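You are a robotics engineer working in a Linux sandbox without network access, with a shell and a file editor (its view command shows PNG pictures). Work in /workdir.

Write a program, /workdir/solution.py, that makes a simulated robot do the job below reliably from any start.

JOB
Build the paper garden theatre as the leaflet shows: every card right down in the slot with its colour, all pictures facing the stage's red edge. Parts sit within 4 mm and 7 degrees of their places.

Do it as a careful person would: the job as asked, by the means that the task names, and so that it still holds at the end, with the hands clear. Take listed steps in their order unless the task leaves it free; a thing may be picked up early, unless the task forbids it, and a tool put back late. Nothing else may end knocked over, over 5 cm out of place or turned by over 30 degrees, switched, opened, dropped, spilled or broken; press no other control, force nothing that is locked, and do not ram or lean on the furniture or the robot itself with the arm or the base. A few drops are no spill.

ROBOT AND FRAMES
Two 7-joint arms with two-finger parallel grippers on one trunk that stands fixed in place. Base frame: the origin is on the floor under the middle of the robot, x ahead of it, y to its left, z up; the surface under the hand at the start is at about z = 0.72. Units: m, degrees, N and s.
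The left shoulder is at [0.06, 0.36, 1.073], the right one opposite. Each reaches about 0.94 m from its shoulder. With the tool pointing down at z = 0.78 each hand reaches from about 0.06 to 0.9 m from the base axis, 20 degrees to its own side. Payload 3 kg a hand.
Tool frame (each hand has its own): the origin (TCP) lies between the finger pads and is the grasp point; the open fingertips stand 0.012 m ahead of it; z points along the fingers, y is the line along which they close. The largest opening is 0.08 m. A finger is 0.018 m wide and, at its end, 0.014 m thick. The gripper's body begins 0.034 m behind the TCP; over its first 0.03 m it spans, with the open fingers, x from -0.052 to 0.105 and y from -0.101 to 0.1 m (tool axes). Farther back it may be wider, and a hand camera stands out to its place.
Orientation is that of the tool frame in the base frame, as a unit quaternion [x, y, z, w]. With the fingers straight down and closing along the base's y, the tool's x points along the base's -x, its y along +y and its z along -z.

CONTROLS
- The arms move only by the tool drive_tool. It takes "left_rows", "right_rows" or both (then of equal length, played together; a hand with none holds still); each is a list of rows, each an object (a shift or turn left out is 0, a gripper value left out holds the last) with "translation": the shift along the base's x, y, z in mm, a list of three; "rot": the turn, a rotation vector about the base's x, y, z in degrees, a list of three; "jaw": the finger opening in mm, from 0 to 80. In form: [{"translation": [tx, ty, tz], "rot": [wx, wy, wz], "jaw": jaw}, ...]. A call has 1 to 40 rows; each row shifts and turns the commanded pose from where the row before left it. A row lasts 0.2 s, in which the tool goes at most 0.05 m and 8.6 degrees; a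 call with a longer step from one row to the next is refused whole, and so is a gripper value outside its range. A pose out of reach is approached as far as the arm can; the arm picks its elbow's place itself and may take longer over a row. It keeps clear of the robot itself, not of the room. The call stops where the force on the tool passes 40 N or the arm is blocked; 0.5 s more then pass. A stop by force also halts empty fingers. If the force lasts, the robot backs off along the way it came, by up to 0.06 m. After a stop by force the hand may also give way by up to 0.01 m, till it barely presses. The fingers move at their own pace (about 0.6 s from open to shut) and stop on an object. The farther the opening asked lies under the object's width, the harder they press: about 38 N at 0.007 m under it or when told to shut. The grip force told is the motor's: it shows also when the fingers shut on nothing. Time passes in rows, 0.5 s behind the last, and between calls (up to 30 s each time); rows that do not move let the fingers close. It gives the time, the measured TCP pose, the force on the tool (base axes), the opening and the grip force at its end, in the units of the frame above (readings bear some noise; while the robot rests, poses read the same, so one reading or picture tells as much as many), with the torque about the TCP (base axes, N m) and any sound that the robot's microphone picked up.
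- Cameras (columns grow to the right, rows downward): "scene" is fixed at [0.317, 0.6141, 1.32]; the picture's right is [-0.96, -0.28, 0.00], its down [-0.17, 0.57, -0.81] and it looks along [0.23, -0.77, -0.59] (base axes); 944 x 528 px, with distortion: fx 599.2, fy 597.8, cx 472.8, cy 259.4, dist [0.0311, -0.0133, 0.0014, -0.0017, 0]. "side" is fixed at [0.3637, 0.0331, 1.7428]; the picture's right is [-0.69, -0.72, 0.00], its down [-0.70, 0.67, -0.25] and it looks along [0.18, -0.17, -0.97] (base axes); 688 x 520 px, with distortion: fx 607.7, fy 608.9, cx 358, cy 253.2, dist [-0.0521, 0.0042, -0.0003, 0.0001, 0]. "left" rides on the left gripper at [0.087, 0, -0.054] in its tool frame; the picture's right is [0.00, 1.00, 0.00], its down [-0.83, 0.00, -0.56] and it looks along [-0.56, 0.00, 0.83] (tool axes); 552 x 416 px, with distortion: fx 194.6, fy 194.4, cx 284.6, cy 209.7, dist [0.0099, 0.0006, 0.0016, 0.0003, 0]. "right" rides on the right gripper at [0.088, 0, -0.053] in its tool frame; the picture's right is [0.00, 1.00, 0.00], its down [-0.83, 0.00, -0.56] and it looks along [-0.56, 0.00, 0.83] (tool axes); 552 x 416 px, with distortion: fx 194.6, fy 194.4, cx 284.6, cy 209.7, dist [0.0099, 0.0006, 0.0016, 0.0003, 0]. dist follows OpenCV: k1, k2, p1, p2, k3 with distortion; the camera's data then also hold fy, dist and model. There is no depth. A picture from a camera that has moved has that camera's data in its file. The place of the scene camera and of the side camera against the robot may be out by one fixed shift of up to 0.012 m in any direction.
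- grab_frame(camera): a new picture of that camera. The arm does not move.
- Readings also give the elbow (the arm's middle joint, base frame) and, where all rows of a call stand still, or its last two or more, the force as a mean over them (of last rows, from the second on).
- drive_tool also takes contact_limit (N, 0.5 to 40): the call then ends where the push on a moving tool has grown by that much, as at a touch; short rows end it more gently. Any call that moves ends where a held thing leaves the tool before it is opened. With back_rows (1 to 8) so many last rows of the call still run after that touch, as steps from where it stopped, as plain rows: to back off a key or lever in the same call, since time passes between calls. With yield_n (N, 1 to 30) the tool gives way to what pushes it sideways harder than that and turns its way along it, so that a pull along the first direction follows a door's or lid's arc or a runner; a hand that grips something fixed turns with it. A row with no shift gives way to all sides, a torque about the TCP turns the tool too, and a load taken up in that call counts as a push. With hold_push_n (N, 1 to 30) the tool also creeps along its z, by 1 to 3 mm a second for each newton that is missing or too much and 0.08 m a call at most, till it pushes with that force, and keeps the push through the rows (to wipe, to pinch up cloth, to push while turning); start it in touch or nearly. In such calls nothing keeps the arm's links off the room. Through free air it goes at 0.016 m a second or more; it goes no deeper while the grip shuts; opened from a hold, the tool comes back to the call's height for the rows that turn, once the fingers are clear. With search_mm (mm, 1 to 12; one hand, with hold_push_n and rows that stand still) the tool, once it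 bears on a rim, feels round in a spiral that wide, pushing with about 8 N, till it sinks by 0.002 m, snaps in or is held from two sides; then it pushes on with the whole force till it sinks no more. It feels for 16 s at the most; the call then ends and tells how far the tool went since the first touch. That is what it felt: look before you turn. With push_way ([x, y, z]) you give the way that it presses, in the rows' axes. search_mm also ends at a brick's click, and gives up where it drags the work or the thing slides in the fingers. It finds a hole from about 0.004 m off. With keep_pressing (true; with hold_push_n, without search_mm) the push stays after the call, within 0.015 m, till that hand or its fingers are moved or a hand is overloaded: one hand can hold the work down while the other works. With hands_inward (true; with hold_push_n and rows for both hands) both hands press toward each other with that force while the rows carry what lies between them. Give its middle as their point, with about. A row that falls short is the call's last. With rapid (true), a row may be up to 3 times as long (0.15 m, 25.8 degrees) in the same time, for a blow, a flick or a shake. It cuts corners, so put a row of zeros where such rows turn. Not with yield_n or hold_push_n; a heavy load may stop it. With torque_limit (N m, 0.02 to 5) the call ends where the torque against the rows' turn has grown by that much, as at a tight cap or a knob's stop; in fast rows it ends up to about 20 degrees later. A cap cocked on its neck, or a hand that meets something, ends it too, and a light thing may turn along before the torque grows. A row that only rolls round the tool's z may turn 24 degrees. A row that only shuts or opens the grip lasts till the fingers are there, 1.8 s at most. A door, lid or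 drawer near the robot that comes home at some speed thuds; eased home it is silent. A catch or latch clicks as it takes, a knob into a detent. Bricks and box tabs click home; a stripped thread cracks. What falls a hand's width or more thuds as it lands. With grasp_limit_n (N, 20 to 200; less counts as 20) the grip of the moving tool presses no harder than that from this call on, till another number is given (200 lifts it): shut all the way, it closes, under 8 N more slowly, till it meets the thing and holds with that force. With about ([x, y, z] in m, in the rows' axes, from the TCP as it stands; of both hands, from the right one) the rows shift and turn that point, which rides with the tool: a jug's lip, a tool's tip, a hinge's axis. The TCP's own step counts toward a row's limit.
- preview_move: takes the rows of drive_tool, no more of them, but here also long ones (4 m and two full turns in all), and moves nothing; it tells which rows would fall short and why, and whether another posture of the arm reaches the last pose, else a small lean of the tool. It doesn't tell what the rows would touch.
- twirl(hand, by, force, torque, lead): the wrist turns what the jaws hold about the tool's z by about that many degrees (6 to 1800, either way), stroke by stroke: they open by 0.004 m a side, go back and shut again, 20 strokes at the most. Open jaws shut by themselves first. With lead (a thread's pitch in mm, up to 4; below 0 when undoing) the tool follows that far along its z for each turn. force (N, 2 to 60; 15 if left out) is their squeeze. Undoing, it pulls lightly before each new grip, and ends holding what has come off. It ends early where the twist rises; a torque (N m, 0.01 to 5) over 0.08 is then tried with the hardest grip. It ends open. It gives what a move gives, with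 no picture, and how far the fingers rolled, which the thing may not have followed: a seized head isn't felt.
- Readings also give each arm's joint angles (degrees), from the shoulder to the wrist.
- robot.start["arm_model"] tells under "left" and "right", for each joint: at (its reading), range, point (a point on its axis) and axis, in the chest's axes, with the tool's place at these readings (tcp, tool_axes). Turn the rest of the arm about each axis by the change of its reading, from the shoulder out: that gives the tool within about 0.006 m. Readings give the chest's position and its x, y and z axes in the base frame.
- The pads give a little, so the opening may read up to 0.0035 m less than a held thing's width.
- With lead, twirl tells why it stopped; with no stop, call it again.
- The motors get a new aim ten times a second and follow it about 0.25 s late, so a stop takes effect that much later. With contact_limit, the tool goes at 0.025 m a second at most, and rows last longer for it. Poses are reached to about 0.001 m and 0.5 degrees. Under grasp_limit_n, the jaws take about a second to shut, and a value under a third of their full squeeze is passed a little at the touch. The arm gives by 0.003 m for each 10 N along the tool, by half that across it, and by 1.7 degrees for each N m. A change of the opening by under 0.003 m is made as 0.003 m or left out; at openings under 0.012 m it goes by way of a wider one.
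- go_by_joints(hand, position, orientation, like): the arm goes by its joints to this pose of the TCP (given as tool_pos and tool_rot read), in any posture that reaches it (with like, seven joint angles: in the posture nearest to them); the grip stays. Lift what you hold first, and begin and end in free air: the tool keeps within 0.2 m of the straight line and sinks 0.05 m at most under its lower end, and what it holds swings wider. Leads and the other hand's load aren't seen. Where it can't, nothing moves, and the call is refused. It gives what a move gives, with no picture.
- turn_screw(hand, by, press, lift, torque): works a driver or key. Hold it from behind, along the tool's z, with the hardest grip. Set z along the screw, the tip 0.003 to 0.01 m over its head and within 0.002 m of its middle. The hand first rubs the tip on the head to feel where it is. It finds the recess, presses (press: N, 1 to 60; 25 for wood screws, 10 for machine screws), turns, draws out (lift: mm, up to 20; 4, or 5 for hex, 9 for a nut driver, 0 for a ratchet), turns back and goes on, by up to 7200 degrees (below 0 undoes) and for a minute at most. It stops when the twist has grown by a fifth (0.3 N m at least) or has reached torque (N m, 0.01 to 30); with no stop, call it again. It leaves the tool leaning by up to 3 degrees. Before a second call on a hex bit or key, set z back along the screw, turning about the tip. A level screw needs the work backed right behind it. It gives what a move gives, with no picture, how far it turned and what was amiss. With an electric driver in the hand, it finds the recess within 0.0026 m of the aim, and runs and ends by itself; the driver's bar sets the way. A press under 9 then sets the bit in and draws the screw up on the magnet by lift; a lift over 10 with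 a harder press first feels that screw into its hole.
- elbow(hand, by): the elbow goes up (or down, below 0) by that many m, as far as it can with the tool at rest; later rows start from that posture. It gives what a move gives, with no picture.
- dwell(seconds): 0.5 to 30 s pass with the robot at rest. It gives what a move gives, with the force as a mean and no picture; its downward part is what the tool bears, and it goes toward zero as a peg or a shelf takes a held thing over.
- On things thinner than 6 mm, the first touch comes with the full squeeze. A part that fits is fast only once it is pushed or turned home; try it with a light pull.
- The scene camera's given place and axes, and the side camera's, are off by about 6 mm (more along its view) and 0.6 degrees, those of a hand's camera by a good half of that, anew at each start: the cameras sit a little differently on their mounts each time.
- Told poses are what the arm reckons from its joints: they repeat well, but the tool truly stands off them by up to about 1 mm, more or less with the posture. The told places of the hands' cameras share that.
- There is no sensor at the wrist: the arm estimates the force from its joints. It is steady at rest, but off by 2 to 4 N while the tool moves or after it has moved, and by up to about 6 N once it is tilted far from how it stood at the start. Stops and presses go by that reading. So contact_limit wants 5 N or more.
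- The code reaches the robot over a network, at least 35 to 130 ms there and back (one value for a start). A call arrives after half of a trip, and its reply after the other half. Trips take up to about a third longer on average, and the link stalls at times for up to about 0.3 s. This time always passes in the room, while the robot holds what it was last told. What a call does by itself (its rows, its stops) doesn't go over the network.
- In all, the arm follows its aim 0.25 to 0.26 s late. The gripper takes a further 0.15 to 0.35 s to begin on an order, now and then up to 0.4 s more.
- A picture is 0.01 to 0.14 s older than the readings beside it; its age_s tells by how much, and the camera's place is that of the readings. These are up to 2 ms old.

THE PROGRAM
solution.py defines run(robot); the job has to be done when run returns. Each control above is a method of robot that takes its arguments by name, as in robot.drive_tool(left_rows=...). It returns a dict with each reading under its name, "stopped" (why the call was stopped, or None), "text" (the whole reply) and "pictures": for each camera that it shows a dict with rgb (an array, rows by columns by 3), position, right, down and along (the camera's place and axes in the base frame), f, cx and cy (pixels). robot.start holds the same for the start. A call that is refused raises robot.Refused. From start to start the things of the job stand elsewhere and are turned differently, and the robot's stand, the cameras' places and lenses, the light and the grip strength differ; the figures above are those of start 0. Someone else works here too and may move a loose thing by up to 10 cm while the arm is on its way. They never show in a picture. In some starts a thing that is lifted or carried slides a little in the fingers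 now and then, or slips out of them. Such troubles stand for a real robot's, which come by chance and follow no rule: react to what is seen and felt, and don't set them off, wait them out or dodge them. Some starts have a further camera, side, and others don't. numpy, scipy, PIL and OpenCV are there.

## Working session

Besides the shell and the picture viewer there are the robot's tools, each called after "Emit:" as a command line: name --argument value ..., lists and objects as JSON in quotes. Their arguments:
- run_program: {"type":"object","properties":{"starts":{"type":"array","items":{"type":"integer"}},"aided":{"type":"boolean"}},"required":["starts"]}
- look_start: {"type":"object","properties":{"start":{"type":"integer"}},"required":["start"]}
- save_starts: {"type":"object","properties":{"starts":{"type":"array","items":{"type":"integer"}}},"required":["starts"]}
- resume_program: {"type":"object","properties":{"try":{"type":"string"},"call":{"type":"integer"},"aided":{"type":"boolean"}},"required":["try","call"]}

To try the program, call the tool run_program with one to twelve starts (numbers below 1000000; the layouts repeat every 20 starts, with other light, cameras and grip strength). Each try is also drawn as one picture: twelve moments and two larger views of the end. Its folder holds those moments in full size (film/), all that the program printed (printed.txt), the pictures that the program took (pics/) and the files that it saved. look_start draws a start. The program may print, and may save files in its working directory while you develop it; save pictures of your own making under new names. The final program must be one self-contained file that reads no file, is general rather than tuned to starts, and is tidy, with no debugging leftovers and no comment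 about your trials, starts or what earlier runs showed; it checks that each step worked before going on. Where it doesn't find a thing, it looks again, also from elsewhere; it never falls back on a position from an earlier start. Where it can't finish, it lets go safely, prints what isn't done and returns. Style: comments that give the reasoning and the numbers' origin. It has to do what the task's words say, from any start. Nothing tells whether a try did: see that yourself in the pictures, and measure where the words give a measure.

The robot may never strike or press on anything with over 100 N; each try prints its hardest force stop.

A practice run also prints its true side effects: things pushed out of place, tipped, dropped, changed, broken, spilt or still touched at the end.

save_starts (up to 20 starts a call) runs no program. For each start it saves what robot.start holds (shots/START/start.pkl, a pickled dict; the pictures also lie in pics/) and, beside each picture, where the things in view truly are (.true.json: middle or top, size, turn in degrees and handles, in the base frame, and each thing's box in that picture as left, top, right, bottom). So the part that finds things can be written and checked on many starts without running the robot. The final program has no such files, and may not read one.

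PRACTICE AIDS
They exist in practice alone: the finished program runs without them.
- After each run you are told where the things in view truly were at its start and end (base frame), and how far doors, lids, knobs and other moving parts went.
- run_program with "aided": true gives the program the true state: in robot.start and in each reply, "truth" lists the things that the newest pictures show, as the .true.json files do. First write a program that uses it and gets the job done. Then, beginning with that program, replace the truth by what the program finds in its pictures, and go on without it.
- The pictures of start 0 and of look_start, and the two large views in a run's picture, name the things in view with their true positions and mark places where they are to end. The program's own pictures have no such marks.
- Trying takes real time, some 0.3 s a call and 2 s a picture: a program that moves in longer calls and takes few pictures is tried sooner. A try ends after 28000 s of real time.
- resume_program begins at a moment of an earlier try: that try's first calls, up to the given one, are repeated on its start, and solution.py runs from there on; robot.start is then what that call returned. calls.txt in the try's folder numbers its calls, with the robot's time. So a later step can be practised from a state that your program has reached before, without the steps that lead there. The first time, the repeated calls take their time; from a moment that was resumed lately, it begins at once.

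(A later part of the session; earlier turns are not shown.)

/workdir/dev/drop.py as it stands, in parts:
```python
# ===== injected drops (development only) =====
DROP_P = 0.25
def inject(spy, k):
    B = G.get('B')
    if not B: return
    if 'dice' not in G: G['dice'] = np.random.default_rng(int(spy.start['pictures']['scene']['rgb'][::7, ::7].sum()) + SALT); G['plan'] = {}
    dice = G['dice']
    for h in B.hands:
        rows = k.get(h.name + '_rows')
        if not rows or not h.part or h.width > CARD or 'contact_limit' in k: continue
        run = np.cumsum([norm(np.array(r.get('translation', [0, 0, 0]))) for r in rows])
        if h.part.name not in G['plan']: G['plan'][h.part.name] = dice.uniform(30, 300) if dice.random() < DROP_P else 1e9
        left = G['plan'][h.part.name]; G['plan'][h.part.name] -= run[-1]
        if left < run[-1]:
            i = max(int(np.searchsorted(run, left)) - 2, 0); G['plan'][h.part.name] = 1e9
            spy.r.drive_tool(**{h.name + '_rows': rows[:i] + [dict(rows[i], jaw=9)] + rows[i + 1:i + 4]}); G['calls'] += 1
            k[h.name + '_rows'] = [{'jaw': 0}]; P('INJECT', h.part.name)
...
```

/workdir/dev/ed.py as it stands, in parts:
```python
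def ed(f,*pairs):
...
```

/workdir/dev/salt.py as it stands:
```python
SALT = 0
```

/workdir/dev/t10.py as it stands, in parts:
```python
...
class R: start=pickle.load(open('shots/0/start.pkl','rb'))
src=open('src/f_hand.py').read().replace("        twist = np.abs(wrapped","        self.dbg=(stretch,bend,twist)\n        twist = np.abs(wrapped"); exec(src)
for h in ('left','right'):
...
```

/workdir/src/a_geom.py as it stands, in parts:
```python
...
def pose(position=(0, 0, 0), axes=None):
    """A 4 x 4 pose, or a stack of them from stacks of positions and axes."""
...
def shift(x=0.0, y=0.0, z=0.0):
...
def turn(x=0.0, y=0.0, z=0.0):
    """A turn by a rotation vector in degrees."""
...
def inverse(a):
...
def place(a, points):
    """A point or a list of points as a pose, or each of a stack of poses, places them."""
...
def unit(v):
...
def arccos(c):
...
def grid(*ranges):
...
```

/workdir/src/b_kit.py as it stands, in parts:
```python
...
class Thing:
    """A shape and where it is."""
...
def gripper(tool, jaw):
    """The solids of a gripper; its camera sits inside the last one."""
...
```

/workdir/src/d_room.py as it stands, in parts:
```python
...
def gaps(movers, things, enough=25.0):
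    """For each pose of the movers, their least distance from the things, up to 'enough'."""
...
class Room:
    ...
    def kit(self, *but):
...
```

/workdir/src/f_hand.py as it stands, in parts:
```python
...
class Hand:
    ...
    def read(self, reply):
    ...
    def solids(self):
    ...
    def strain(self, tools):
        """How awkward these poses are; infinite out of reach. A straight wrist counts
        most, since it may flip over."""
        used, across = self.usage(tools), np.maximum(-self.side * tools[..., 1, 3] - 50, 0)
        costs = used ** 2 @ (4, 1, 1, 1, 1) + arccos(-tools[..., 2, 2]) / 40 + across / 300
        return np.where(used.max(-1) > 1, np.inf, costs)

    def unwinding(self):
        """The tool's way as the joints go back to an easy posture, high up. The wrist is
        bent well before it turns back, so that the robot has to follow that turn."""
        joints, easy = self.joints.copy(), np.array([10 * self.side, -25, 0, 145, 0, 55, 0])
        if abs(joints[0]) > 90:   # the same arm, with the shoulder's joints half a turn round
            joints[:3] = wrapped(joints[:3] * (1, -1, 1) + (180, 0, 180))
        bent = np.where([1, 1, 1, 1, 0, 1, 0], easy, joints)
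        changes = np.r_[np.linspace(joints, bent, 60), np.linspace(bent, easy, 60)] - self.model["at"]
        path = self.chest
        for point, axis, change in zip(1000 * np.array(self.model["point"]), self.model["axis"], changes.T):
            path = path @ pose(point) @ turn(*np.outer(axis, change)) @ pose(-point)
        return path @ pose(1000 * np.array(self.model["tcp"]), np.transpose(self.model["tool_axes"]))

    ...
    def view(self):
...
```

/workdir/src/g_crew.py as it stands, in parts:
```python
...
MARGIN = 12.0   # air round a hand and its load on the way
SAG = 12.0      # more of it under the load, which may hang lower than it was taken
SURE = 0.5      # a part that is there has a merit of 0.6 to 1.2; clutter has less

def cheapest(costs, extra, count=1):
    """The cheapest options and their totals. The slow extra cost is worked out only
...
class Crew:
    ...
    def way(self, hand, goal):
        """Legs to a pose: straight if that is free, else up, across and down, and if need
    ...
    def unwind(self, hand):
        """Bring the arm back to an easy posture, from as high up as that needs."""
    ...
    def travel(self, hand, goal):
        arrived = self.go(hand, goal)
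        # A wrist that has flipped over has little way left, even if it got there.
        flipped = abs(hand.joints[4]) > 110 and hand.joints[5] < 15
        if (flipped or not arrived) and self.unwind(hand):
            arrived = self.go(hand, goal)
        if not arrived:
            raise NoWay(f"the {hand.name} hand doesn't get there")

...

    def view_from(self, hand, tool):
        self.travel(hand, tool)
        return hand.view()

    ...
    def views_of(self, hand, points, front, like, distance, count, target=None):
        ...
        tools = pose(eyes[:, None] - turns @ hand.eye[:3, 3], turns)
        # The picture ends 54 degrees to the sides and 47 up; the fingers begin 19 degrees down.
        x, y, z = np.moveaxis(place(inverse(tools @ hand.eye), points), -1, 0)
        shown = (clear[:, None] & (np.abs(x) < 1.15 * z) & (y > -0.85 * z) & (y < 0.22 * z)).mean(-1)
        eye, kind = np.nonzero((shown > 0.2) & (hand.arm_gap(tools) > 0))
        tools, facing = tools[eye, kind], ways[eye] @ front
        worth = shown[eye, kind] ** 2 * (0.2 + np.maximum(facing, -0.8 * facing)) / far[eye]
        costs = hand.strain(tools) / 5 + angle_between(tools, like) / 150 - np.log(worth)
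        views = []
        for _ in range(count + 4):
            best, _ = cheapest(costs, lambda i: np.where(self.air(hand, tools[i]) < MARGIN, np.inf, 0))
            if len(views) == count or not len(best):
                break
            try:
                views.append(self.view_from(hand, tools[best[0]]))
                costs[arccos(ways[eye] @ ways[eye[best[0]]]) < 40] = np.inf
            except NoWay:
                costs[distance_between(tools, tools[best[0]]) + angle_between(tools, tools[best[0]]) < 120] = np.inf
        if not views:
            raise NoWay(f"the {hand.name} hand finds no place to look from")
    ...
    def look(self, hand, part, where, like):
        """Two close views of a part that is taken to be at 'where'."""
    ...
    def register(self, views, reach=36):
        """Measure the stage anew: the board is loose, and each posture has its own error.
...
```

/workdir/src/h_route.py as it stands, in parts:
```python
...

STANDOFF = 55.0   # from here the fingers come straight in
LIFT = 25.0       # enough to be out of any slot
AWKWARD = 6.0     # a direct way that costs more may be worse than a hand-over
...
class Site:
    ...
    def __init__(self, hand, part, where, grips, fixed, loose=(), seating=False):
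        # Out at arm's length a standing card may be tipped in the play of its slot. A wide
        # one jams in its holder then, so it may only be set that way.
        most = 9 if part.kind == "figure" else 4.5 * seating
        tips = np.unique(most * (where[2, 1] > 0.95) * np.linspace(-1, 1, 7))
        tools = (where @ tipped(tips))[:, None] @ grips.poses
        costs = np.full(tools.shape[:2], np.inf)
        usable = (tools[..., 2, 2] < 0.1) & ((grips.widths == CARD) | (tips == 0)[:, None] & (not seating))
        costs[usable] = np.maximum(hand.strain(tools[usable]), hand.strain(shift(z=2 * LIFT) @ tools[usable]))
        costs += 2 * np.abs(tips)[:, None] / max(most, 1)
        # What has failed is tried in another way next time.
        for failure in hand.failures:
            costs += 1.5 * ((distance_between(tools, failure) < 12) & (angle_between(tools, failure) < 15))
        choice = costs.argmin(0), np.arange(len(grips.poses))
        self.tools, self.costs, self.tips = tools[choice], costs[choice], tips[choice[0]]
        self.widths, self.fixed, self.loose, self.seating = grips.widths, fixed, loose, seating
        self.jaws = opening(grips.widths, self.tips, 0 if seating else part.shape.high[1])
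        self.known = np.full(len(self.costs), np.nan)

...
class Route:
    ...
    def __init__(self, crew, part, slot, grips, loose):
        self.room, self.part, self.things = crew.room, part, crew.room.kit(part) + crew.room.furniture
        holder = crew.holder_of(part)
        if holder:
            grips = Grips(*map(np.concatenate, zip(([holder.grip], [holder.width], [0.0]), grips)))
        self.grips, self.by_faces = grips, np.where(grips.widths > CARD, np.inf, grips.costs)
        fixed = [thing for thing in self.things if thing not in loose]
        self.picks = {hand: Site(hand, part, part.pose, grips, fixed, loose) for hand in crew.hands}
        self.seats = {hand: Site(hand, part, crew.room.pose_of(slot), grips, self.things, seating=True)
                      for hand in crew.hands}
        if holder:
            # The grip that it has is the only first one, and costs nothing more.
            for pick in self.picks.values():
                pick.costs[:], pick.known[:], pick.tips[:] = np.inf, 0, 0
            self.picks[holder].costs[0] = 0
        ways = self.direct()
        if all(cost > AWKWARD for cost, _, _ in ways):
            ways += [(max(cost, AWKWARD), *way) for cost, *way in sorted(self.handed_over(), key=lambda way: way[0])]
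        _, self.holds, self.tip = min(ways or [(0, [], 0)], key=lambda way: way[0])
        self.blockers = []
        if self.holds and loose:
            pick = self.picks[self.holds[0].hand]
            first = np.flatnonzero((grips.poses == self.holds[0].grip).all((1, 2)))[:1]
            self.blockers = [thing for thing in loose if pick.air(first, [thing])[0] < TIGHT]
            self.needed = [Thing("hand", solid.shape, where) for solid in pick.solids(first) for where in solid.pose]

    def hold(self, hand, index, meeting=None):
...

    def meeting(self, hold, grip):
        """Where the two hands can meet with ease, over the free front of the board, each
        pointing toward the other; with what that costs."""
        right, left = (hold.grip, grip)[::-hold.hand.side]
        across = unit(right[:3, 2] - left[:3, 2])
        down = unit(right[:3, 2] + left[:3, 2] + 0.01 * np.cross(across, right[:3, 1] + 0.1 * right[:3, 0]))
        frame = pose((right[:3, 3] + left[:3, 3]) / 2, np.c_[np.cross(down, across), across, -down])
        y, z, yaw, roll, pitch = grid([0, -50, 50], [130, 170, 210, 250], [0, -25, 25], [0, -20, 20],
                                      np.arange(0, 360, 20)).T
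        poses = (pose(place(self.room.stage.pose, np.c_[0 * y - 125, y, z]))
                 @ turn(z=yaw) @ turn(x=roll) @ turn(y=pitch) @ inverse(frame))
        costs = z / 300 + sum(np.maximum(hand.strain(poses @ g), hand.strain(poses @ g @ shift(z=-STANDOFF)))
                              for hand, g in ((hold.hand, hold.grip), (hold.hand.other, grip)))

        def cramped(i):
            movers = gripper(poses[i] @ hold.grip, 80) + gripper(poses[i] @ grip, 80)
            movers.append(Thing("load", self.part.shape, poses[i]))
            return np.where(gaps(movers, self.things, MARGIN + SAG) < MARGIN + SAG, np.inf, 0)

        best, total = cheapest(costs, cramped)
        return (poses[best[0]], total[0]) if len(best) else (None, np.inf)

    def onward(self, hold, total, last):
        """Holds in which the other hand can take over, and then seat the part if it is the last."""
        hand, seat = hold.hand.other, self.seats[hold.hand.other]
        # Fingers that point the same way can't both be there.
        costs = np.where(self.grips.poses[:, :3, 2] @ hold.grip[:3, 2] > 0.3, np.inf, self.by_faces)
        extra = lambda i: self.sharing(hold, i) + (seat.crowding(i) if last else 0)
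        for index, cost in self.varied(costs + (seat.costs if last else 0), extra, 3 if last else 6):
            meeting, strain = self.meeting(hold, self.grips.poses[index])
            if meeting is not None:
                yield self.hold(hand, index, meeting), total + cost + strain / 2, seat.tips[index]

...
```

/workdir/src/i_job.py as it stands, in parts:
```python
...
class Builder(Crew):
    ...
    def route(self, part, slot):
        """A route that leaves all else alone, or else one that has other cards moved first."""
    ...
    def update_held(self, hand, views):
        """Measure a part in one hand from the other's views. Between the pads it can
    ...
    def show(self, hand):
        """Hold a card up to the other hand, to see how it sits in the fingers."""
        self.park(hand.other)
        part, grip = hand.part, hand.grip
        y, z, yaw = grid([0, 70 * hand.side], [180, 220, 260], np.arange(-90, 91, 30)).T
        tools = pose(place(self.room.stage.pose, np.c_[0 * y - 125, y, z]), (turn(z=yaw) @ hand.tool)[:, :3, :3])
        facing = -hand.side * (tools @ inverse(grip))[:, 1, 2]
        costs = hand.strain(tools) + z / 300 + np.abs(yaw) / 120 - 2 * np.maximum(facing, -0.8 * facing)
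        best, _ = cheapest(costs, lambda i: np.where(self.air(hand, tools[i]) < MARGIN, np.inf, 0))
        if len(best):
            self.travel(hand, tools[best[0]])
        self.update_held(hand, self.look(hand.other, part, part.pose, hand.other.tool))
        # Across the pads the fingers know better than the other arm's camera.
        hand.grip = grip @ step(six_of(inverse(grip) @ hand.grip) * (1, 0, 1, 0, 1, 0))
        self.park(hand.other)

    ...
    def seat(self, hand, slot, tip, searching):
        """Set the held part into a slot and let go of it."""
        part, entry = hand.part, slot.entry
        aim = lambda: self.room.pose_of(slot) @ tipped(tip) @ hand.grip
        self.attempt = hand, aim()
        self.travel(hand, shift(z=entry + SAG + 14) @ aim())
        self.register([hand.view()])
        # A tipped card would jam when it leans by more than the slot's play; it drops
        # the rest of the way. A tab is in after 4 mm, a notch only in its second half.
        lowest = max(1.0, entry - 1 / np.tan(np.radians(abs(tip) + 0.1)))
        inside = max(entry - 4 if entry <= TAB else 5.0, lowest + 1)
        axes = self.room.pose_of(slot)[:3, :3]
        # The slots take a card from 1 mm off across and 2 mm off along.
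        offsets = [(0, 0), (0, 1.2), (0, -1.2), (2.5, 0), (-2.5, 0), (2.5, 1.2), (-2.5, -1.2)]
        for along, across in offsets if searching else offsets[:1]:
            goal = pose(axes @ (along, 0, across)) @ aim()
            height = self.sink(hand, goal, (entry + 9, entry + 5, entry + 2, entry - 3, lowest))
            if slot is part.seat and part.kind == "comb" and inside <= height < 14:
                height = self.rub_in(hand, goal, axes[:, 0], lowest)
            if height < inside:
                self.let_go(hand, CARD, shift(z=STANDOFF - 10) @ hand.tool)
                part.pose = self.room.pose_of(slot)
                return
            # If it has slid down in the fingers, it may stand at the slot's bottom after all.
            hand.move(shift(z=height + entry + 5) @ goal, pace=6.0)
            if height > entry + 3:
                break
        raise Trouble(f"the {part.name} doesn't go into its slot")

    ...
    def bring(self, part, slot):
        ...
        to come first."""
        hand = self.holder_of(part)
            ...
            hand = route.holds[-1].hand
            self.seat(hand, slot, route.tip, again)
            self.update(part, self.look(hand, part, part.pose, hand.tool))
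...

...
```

```bash
cd /workdir; cat > /tmp/e.py <<'EOF'
exec(open('dev/ed.py').read())
s=open('src/h_route.py').read()
a=s.index('    def meeting(self, hold, grip):'); b=s.index('    def onward(self, hold, total, last):')
open('src/h_route.py','w').write(s[:a]+s[b:])
ed('h_route.py',"self.meeting(hold, self.grips.poses[index])","self.crew.meeting(self.part, hold.hand, hold.grip, self.grips.poses[index])",
"        self.room, self.part, self.things = crew.room, part, crew.room.kit(part) + crew.room.furniture\n",
"        self.crew, self.part, things = crew, part, crew.room.kit(part) + crew.room.furniture\n",
"fixed = [thing for thing in self.things if thing not in loose]","fixed = [thing for thing in things if thing not in loose]",
"grips, self.things, seating=True)","grips, things, seating=True)",
"costs += 2 * np.abs(tips)[:, None] / max(most, 1)","costs += (1.5 * (tips != 0) + np.abs(tips) / max(most, 1))[:, None]")
ed('f_hand.py',"(4, 1, 1, 1, 1) + arccos(-tools[..., 2, 2]) / 40 + across / 300","(2, 1, 1, 1, 1) + arccos(-tools[..., 2, 2]) / 40 + across / 150",
'''    def unwinding(self):''','''    def is_wound_up(self):
        """Whether a joint is at its end, or the wrist has flipped over."""
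        low, high = np.transpose(self.model["range"])
        return (min((self.joints - low).min(), (high - self.joints).min()) < 3
                or abs(self.joints[4]) > 110 and self.joints[5] < 15)

    def unwinding(self):''')
ed('g_crew.py','''        # A wrist that has flipped over has little way left, even if it got there.
        flipped = abs(hand.joints[4]) > 110 and hand.joints[5] < 15
        if (flipped or not arrived) and self.unwind(hand):
''','''        if hand.is_wound_up() and self.unwind(hand):
''',
'''    def view_from(self, hand, tool):''','''    def meeting(self, part, hand, grip, other_grip):
        """Where a hand can hold a part out to the other one with ease, low over the free
        front of the board, each pointing toward the other; with what that costs."""
        right, left = (grip, other_grip)[::-hand.side]
        across = unit(right[:3, 2] - left[:3, 2])
        down = unit(right[:3, 2] + left[:3, 2] + 0.01 * np.cross(across, right[:3, 1] + 0.1 * right[:3, 0]))
        frame = pose((right[:3, 3] + left[:3, 3]) / 2, np.c_[np.cross(down, across), across, -down])
        y, z, yaw, roll, pitch = grid([0, -50, 50], [130, 170, 210, 250], [0, -25, 25], [0, -20, 20],
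                                      np.arange(0, 360, 20)).T
        spots = place(self.room.stage.pose, np.c_[0 * y - 125, y, z])
        spots[:, 0] = np.maximum(spots[:, 0], 470)   # nearer, the arms are in each other's way
        poses = pose(spots) @ turn(z=yaw) @ turn(x=roll) @ turn(y=pitch) @ inverse(frame)
        costs = z / 300 + sum(np.maximum(who.strain(poses @ g), who.strain(poses @ g @ shift(z=-STANDOFF)))
                              for who, g in ((hand, grip), (hand.other, other_grip)))

        def cramped(i):
            movers = gripper(poses[i] @ grip, 80) + gripper(poses[i] @ other_grip, 80)
            air = gaps(movers + [Thing("load", part.shape, poses[i])],
                       self.room.kit(part) + self.room.furniture, MARGIN + SAG)
            return np.where(air < MARGIN + SAG, np.inf, 0)

        best, total = cheapest(costs, cramped)
        return (poses[best[0]], total[0]) if len(best) else (None, np.inf)

    def view_from(self, hand, tool):''',
'''        views = []
        for _ in range(count + 4):
            best, _ = cheapest(costs, lambda i: np.where(self.air(hand, tools[i]) < MARGIN, np.inf, 0))
''','''        # The robot holds back well before its hands touch.
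        crowded = lambda i: (np.where(self.air(hand, tools[i]) < MARGIN, np.inf, 2)
                             - gaps(gripper(tools[i], hand.jaw)[2:], hand.other.solids()[2:], 80) / 40)
        views = []
        for _ in range(count + 4):
            best, _ = cheapest(costs, crowded)
''',
'''SURE = 0.5 ''','''STANDOFF = 55.0   # from here the fingers come straight in
SURE = 0.5 ''')
ed('h_route.py','STANDOFF = 55.0   # from here the fingers come straight in\n','')
s=open('src/i_job.py').read()
a=s.index('        y, z, yaw = grid([0, 70 * hand.side]'); b=s.index('        # Across the pads the fingers know better')
s=s[:a]+'''        # The other hand gets to where it could point at either face.
        lookers = [pose(np.r_[grip[:2, 3] / 2 + part.shape.middle[:2] / 2, 0], (face @ turn(z=spin))[:3, :3]) @ shift(z=-100)
                   for face in FACES for spin in range(0, 360, 90)]
        (where, _), looker = min(((self.meeting(part, hand, grip, looker), looker) for looker in lookers),
                                 key=lambda way: way[0][1] + 0.3 * way[1][2, 2])
        if where is not None:
            self.travel(hand, where @ grip)
        self.update_held(hand, self.look(hand.other, part, part.pose, part.pose @ looker))
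'''+s[b:]
open('src/i_job.py','w').write(s)
ed('i_job.py','''        self.register([hand.view()])
''','''        if slot is part.seat:
            self.register([hand.view()])
''',"self.seat(hand, slot, route.tip, again)","self.seat(hand, slot, route.tip, again or slot is not part.seat)")
ed('dev/drop.py',"dice.random() < DROP_P","dice.random() < DROP_P[h.part.kind]","DROP_P = 0.25\n","")
open('dev/salt.py','w').write("SALT = 1; DROP_P = dict(figure=0.2, wide=0.4, comb=0.4, sign=0.5)\n")
EOF
python3 /tmp/e.py; dev/mk.sh dev/wrap.py dev/drop.py dev/salt.py; export OMP_NUM_THREADS=1 OPENBLAS_NUM_THREADS=1; (python3 dev/t11.py 7 8 14 3 > /tmp/o0 2>&1 & python3 dev/t11.py 1 18 2 15 > /tmp/o1 2>&1; wait); cat /tmp/o0 /tmp/o1 | sed -E 's/\(([-0-9]+),[-0-9]+,-?0[-+]\)//g'
```

```text
2157 solution.py
7 (-50, 0) 23 bird:r tree:r butt:r lupi:r tuli:r(0,58,20+) dais:r(6,55,-20+) wate:r toad:r rose:r gate:r back:r gree:r yell:r purp:r pink:r righ:l(-13,25,-10-) left:l(-13,25,-10-) sign:r 
8 (-50, -50) 11 bird:r tree:r butt:r lupi:r tuli:r(6,55,-20+) dais:r wate:r toad:r rose:r(-3,52,10+) gate:r back:r gree:r yell:r purp:r pink:r righ:r(13,25,10-) left:l(-13,25,-10-) sign:r 
14 (-50, 100) 9 bird:r tree:r butt:r lupi:r(-3,55,20+) tuli:r dais:r(-3,55,20+) wate:r toad:r rose:r gate:r back:l gree:l yell:l purp:l pink:l righ:l(-13,25,-10-) left:l(-13,25,-10-) sign:r 
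3 (150, -50) 5 bird:r tree:r butt:r lupi:r tuli:r dais:r wate:r toad:r rose:r gate:r back:l(-61,97,45-)>r(31,106,-30+) gree:r yell:r(46,109,-10+) purp:r pink:r righ:r(-19,31,20-) left:l(-19,31,20-) sign:r 
1 (150, 100) 19 bird:rT6 tree:r(6,55,-30+) butt:r lupi:r(0,55,-10+) tuli:r dais:r wate:r toad:r rose:r gate:r back:l(-53,100,30+) gree:l(-46,109,10-) yell:l purp:l pink:l righ:l left:l(13,25,10-) sign:r 
18 (150, 50) 7 bird:r tree:r(3,52,-10+) butt:r lupi:r tuli:r dais:r wate:r toad:r rose:r gate:r back:l(-8,106,20-)>r(46,103,-60+) gree:r yell:l(-46,109,10-) purp:r pink:l righ:l(-19,31,20-) left:l(13,25,10-) sign:r 
2 (100, -100) 6 bird:r tree:r butt:r lupi:r tuli:r dais:r wate:r toad:r rose:r gate:r back:r gree:r yell:r purp:r pink:r righ:r(13,25,10-) left:r sign:r 
15 (0, -100) 8 bird:r tree:r butt:r lupi:r tuli:r dais:r wate:r toad:r rose:r gate:r back:r gree:r yell:r purp:r pink:r righ:r(13,25,10-) left:r(13,25,10-) sign:r 
```

```bash
cd /workdir && ls && ls src dev && wc -l src/*.py solution.py && cat dev/mk.sh && cat dev/salt.py dev/drop.py && ls runs | tail -5
```

```text
__pycache__
dev
pics
runs
shots
solution.py
src
start0
v
dev:
M0.pkl
M7.pkl
M7b.pkl
M7c.pkl
base.py
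cal0.py
cases.pkl
common.py
dig.py
drop.py
e1.py
e2.py
e3.py
e4.py
e5.py
e6.py
ed.py
flat.pkl
h.py
hunt.py
kin.py
lib.py
m1.py
m2.py
m3.py
m4.py
m5.py
m6.py
mk.sh
q.pkl
salt.py
t1.py
t10.py
t11.py
t12.py
t13.py
t14.py
t15.py
t16.py
t17.py
t18.py
t19.py
t2.py
t20.py
t3.py
t4.py
t5.py
t6.py
t7.py
t8.py
t9.py
v0.py
wrap.py

src:
a_geom.py
b_kit.py
c_vision.py
d_room.py
e_grips.py
f_hand.py
g_crew.py
h_route.py
i_job.py
    86 src/a_geom.py
   306 src/b_kit.py
   306 src/c_vision.py
   156 src/d_room.py
    76 src/e_grips.py
   198 src/f_hand.py
   412 src/g_crew.py
   149 src/h_route.py
   314 src/i_job.py
  2157 solution.py
  4160 total
#!/bin/bash
# mk.sh [extra dev files]: builds solution.py
cd /workdir; cat src/[0a-z]_*.py "$@" > solution.py; python3 -m py_compile solution.py; wc -l solution.py
SALT = 1; DROP_P = dict(figure=0.2, wide=0.4, comb=0.4, sign=0.5)

# ===== injected drops (development only) =====
def inject(spy, k):
    B = G.get('B')
    if not B: return
    if 'dice' not in G: G['dice'] = np.random.default_rng(int(spy.start['pictures']['scene']['rgb'][::7, ::7].sum()) + SALT); G['plan'] = {}
    dice = G['dice']
    for h in B.hands:
        rows = k.get(h.name + '_rows')
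        if not rows or not h.part or h.width > CARD or 'contact_limit' in k: continue
        run = np.cumsum([norm(np.array(r.get('translation', [0, 0, 0]))) for r in rows])
        if h.part.name not in G['plan']: G['plan'][h.part.name] = dice.uniform(30, 300) if dice.random() < DROP_P[h.part.kind] else 1e9
        left = G['plan'][h.part.name]; G['plan'][h.part.name] -= run[-1]
        if left < run[-1]:
            i = max(int(np.searchsorted(run, left)) - 2, 0); G['plan'][h.part.name] = 1e9
            spy.r.drive_tool(**{h.name + '_rows': rows[:i] + [dict(rows[i], jaw=9)] + rows[i + 1:i + 4]}); G['calls'] += 1
            k[h.name + '_rows'] = [{'jaw': 0}]; P('INJECT', h.part.name)
_init = Builder.__init__
def a_init(self, robot): _init(self, robot); G['B'] = self
Builder.__init__ = a_init
def dev_build(self):
    """Go on with the other parts where one has had its tries."""
    global TRIES
    TRIES = 7
    skip = set(); home = self.room.is_home
    while True:
        self.room.is_home = lambda part: part in skip or home(part)
        _build(self)
        self.room.is_home = home
        if not self.tasks: return
        part = self.tasks[0][0]; skip.add(part); P('GIVEUP', part.name)
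        for hand in self.hands:
            if hand.part:
                with contextlib.suppress(Trouble): self.set_down(hand)
                if hand.part: return
        for p, _ in self.tasks: p.last = None
        self.tasks = []
_build = Builder.build
Builder.build = dev_build
023_start108
023_start112
023_start113
023_start116
023_start118
```

```bash
cd /workdir && cat src/i_job.py
```

```text
# ---------------------------------------------------------------------------
# The job
# ---------------------------------------------------------------------------

TRIES = 12   # setbacks that one part may have


class Builder(Crew):

    def __init__(self, robot):
        super().__init__(robot)
        self.grips = {}
        self.tasks = []      # parts with their slots; each waits for those after it
        self.wedged = set()  # parts that were in the way and couldn't be moved
        self.attempt = None  # the hand and its pose for the grip or the setting at hand

    def route(self, part, slot):
        """A route that leaves all else alone, or else one that has other cards moved first."""
        if part not in self.grips:
            self.grips[part] = Grips(*map(np.concatenate, zip(face_grips(part.shape), edge_grips(part.shape))))
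        busy = self.wedged | {task[0] for task in self.tasks}
        for loose in ([], [other for other in self.room.parts if other.pose is not None and other not in busy]):
            route = Route(self, part, slot, self.grips[part], loose)
            if route.holds:
                return route
        raise NoWay(f"there is no way to get the {part.name} from where it is into its slot")

    def clearing(self, route):
        """The task that takes one card out of a route's way: into an empty holder, which
        keeps to the leaflet's order, or failing that into its own slot."""
        room, part = self.room, route.blockers[-1]
        if room.is_home(part) and part.kind != "figure":
            # What rests on it comes off first.
            part = [other for other in [part] + room.of_kind("comb", "sign") if room.is_home(other)][-1]
        slots = [other.holder for other in room.of_kind(part.kind) if other.holder]
        slots.sort(key=lambda slot: distance_between(slot.pose, part.holder.pose))
        for slot in slots + [part.seat]:
            there = Thing("card", part.shape, shift(z=[0, LIFT, 2 * LIFT]) @ room.pose_of(slot))
            if gaps([there], route.needed + [other for other in room.parts if other.pose is not None]).min() > 6:
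                return part, slot
        self.wedged.add(route.blockers[-1])
        raise Trouble(f"there is no place for the {part.name} out of the way")

    def update(self, part, views):
        """Measure a part again; if it isn't where it was, it counts as lost."""
        part.last, part.pose = part.pose, self.measure(part, views, part.pose)
        if part.pose is None:
            raise Trouble(f"the {part.name} is not where it was")

    def update_held(self, hand, views):
        """Measure a part in one hand from the other's views. Between the pads it can
        only have slid and turned in their plane."""
        part = hand.part
        x, z, yaw = grid(*[np.arange(-24, 25, 3)] * 2, np.arange(-80, 81, 4)).T
        hopes = hand.tool @ shift(x, 0, z) @ turn(y=yaw) @ inverse(hand.grip)
        views = self.screen(views, part)
        hopes = np.r_[part.pose[None], shortlist(part.shape, [hopes], views, 4, 6, 6)]
        where = self.measure(part, views, climb(part.shape, hopes, views, 2.0, (3, 2, 1, 0))[0][0])
        if where is None:
            raise Trouble(f"the {part.name} doesn't show in the {hand.name} hand")
        part.pose, hand.grip = where, inverse(where) @ hand.tool

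    def show(self, hand):
        """Hold a card up to the other hand, to see how it sits in the fingers."""
        self.park(hand.other)
        part, grip = hand.part, hand.grip
        # The other hand gets to where it could point at either face.
        lookers = [pose(np.r_[grip[:2, 3] / 2 + part.shape.middle[:2] / 2, 0], (face @ turn(z=spin))[:3, :3]) @ shift(z=-100)
                   for face in FACES for spin in range(0, 360, 90)]
        (where, _), looker = min(((self.meeting(part, hand, grip, looker), looker) for looker in lookers),
                                 key=lambda way: way[0][1] + 0.3 * way[1][2, 2])
        if where is not None:
            self.travel(hand, where @ grip)
        self.update_held(hand, self.look(hand.other, part, part.pose, part.pose @ looker))
        # Across the pads the fingers know better than the other arm's camera.
        hand.grip = grip @ step(six_of(inverse(grip) @ hand.grip) * (1, 0, 1, 0, 1, 0))
        self.park(hand.other)

    def take(self, part, hold, views):
        """Grip a part where it rests, or where the other hand holds it, and get it clear."""
        hand, giver = hold.hand, hold.hand.other
        aim = lambda: part.pose @ tipped(hold.tip) @ hold.grip
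        self.attempt = hand, aim()
        self.travel(hand, aim() @ shift(z=-STANDOFF))
        # One more view from right before the grip makes up for changes since the others.
        views = views + [hand.view()]
        if giver.part:
            self.update_held(giver, views)
        else:
            self.update(part, views)
        goal, by_edges = aim(), hold.width > CARD
        if angle_between(goal, hand.tool) > 10 or distance_between(goal @ shift(z=-STANDOFF), hand.tool) > 15:
            raise Trouble(f"the {part.name} is not quite where it was")
        hand.move(goal @ shift(z=-STANDOFF + 5), jaw=opening(hold.width, hold.tip, part.shape.high[1]), still=2)
        idle = hand.force
        try:
            touched = hand.feel(goal @ shift(z=-6))
            if not touched and by_edges:
                # Down to what it lies on, then back by as much as the arm gave at the touch.
                if hand.feel(goal @ shift(z=3), limit=5.0, pace=1.0):
                    hand.move(hand.tool @ shift(z=-1.5), still=2)
            elif touched or hand.feel(goal):
                raise Trouble(f"the fingers met something on their way to the {part.name}")
            hand.shut(hold.width)
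            if abs(hand.jaw - hold.width) > (6 if by_edges else 1.5):
                raise Trouble(f"the grip on the {part.name} is {hand.jaw:.1f} mm wide, not {hold.width:.1f}")
        except Trouble:
            self.let_go(hand, hold.width, goal @ shift(z=-STANDOFF))
            raise
        # The pads square the card up to them; what is left is its shift and turn between them.
        hand.grip = hold.grip @ step(six_of(inverse(goal) @ hand.tool) * (1, 0, 1, 0, 1, 0))
        hand.width = hold.width
        if giver.part:
            giver.part, hand.part = None, part
            self.let_go(giver, giver.width, giver.tool @ shift(z=-STANDOFF - 20))
            self.park(giver)
        else:
            hand.part = part
            self.lift(hand, idle)

    def lift(self, hand, idle):
        """Draw a part up. If it jams in its holder, the loose board comes along."""
        start = hand.tool
        hand.move(shift(z=LIFT + 2) @ start, pace=3.0)
        # The joints' friction reads 2 to 4 N against the last move, so end going down, as
        # for the idle reading. One end of the board weighs 7 N.
        hand.move(shift(z=LIFT) @ start, still=2)
        if hand.force[2] > idle[2] - 5:
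            return
        # Set the board down again. A touch on the way shows that the part was free after all.
        if self.sink(hand, start, (12, 0)) > 5:
            hand.move(shift(z=LIFT) @ start, pace=3.0)
            return
        name = hand.part.name
        self.let_go(hand, hand.width, start @ shift(z=-STANDOFF))
        raise Trouble(f"the {name} sticks")

    def let_go(self, hand, width, away):
        hand.part = None
        hand.drive([{"jaw": min(max(opening(width), hand.jaw + 8), 80)}, {}])
        hand.move(away, pace=12.0)
        if hand.jaw > opening(CARD) + 3:
            hand.set_jaw(opening(CARD))

    def sink(self, hand, aim, heights):
        """Lower a part over its place, mending the sideways error at each height on the
        way. Tells how far above its place it ends."""
        for height in heights:
            if hand.feel(shift(z=height) @ aim):
                break
        return hand.tool[2, 3] - aim[2, 3]

    def rub_in(self, hand, aim, along, lowest):
        """Work a comb down onto wide cards that lean. Their tops may be 6 mm off, and the
        mouths of its notches catch 4.5 mm; once caught, they follow it back to the middle."""
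        for side in (2.5, -2.5, 4, -4, 5.5, -5.5):
            # The arm gives 1.2 mm for 4 N, enough to drag a card along.
            height = hand.tool[2, 3] - aim[2, 3]
            hand.move(shift(z=height - 1.2) @ pose(side * along) @ aim, pace=1.5)
            if self.sink(hand, pose(side * along) @ aim, (4.0,)) < 5.5:
                return self.sink(hand, aim, (3.5, lowest))
        return hand.tool[2, 3] - aim[2, 3]

    def seat(self, hand, slot, tip, searching):
        """Set the held part into a slot and let go of it."""
        part, entry = hand.part, slot.entry
        aim = lambda: self.room.pose_of(slot) @ tipped(tip) @ hand.grip
        self.attempt = hand, aim()
        self.travel(hand, shift(z=entry + SAG + 14) @ aim())
        if slot is part.seat:
            self.register([hand.view()])
        # A tipped card would jam when it leans by more than the slot's play; it drops
        # the rest of the way. A tab is in after 4 mm, a notch only in its second half.
        lowest = max(1.0, entry - 1 / np.tan(np.radians(abs(tip) + 0.1)))
        inside = max(entry - 4 if entry <= TAB else 5.0, lowest + 1)
        axes = self.room.pose_of(slot)[:3, :3]
        # The slots take a card from 1 mm off across and 2 mm off along.
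        offsets = [(0, 0), (0, 1.2), (0, -1.2), (2.5, 0), (-2.5, 0), (2.5, 1.2), (-2.5, -1.2)]
        for along, across in offsets if searching else offsets[:1]:
            goal = pose(axes @ (along, 0, across)) @ aim()
            height = self.sink(hand, goal, (entry + 9, entry + 5, entry + 2, entry - 3, lowest))
            if slot is part.seat and part.kind == "comb" and inside <= height < 14:
                height = self.rub_in(hand, goal, axes[:, 0], lowest)
            if height < inside:
                self.let_go(hand, CARD, shift(z=STANDOFF - 10) @ hand.tool)
                part.pose = self.room.pose_of(slot)
                return
            # If it has slid down in the fingers, it may stand at the slot's bottom after all.
            hand.move(shift(z=height + entry + 5) @ goal, pace=6.0)
            if height > entry + 3:
                break
        raise Trouble(f"the {part.name} doesn't go into its slot")

    def pick(self, part, slot):
        """Look at a resting part and take it. Returns the route; there is none if the part
        is in the slot already, and nothing is taken if others have to be moved first."""
        if part.pose is None:
            self.hunt(part)
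        hand, route = None, self.route(part, slot)
        # What a look shows may call for another grip, or for the other hand and its own look.
        for _ in range(2):
            first = route.holds[0]
            if first.hand is not hand and not route.blockers:
                hand = first.hand
                self.park(hand.other)
                views = self.look(hand, part, part.pose, part.pose @ first.grip)
                self.update(part, views)
                if self.room.sits_in(part, slot):
                    return None
                if distance_between(part.pose, part.last) > 2 or angle_between(part.pose, part.last) > 3:
                    route = self.route(part, slot)
        if not route.blockers:
            self.take(part, route.holds[0], views)
        return route

    def bring(self, part, slot):
        """Bring a part into a slot and see that it sits there, or return a task that has
        to come first."""
        hand = self.holder_of(part)
        again = hand is not None
        if again and hand.width == CARD:
            self.show(hand)
        route = self.route(part, slot) if again else self.pick(part, slot)
        if route and route.blockers:
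            return self.clearing(route)
        if route:
            for hold in route.holds[1:]:
                giver = hold.hand.other
                self.travel(giver, hold.meeting @ giver.grip)
                views = self.look(hold.hand, part, part.pose, part.pose @ hold.grip)
                self.update_held(giver, views)
                self.take(part, hold, views)
            hand = route.holds[-1].hand
            self.seat(hand, slot, route.tip, again or slot is not part.seat)
            self.update(part, self.look(hand, part, part.pose, hand.tool))
            if not self.room.sits_in(part, slot):
                off, _, turned = self.room.misplacement(part, slot)
                raise Trouble(f"the {part.name} is {off:.1f} mm and {turned:.1f} degrees off")
        # The combs will set a leaning card upright, and others keep their distance anyway.
        part.pose = self.room.pose_of(slot)
        return None

    def recover(self):
        """After a setback: open empty fingers, and see where the board is."""
        for hand in self.hands:
            if not hand.part and hand.jaw < opening(CARD) - 3:
                hand.move(shift(z=LIFT) @ hand.tool, pace=12.0)
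                hand.set_jaw(opening(CARD))
        free = [hand for hand in self.hands if not hand.part]
        self.check_stage(min(free, key=lambda hand: distance_between(hand.tool, self.room.stage.pose)))

    def build(self):
        """Work through the parts that aren't home, until all are or one has had its tries."""
        setbacks = dict.fromkeys(self.room.parts, 0)
        while True:
            self.tasks = self.tasks or [(part, part.seat) for part in self.room.parts if not self.room.is_home(part)][:1]
            if not self.tasks or setbacks[self.tasks[-1][0]] >= TRIES:
                return
            (part, slot), self.attempt = self.tasks[-1], None
            try:
                first = self.bring(part, slot)
                setbacks[part] += bool(first) / 2
                self.tasks = self.tasks + [first] if first else self.tasks[:-1]
            except Trouble as trouble:
                print(f"{trouble}; looking again")
                setbacks[part] += 2 if isinstance(trouble, NoWay) else 1
                if self.attempt and part.pose is not None:
                    self.attempt[0].failures += [self.attempt[1]] * (2 if isinstance(trouble, NoWay) else 1)
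                if isinstance(trouble, NoWay) and len(self.tasks) > 1 and part.pose is not None \
                        and not self.holder_of(part):
                    self.wedged.add(self.tasks.pop()[0])
                with contextlib.suppress(Trouble):
                    self.recover()

    def set_down(self, hand):
        """Put a part that can't be seated back where it was taken, or gently onto the
        board's free front."""
        part = hand.part
        tools = [part.last @ hand.grip]
        for y, tool in itertools.product((0, -50, 50), (self.room.pose_of(part.seat) @ hand.grip, hand.tool)):
            spot = place(self.room.stage.pose, (-150, y, -STAGE_HEIGHT))
            card = place(tool @ inverse(hand.grip), part.shape.skin)
            tools.append(pose(spot - np.r_[card[:, :2].mean(0), card[:, 2].min()]) @ tool)
        for tool in tools:
            above = shift(z=LIFT + SAG) @ tool
            if np.isfinite(hand.strain(above)) and self.air(hand, above[None])[0] > 3:
                self.travel(hand, above)
                self.sink(hand, tool, (15, 8, -2))
                self.let_go(hand, hand.width, hand.tool @ shift(z=-STANDOFF))
                return

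    def finish(self):
        """Leave both hands empty and clear of the work."""
        for hand in sorted(self.hands, key=lambda hand: hand.part is not None):
            try:
                if hand.part:
                    self.set_down(hand)
                self.park(hand)
            except Trouble as trouble:
                print(trouble)


def run(robot):
    builder = Builder(robot)
    try:
        builder.survey()
        builder.build()
    except Trouble as trouble:
        print(trouble)
    builder.finish()
    left = [part.name for part in builder.room.parts if not builder.room.is_home(part)]
    print("Not done: " + ", ".join(left) if left else "The theatre is built.")
```

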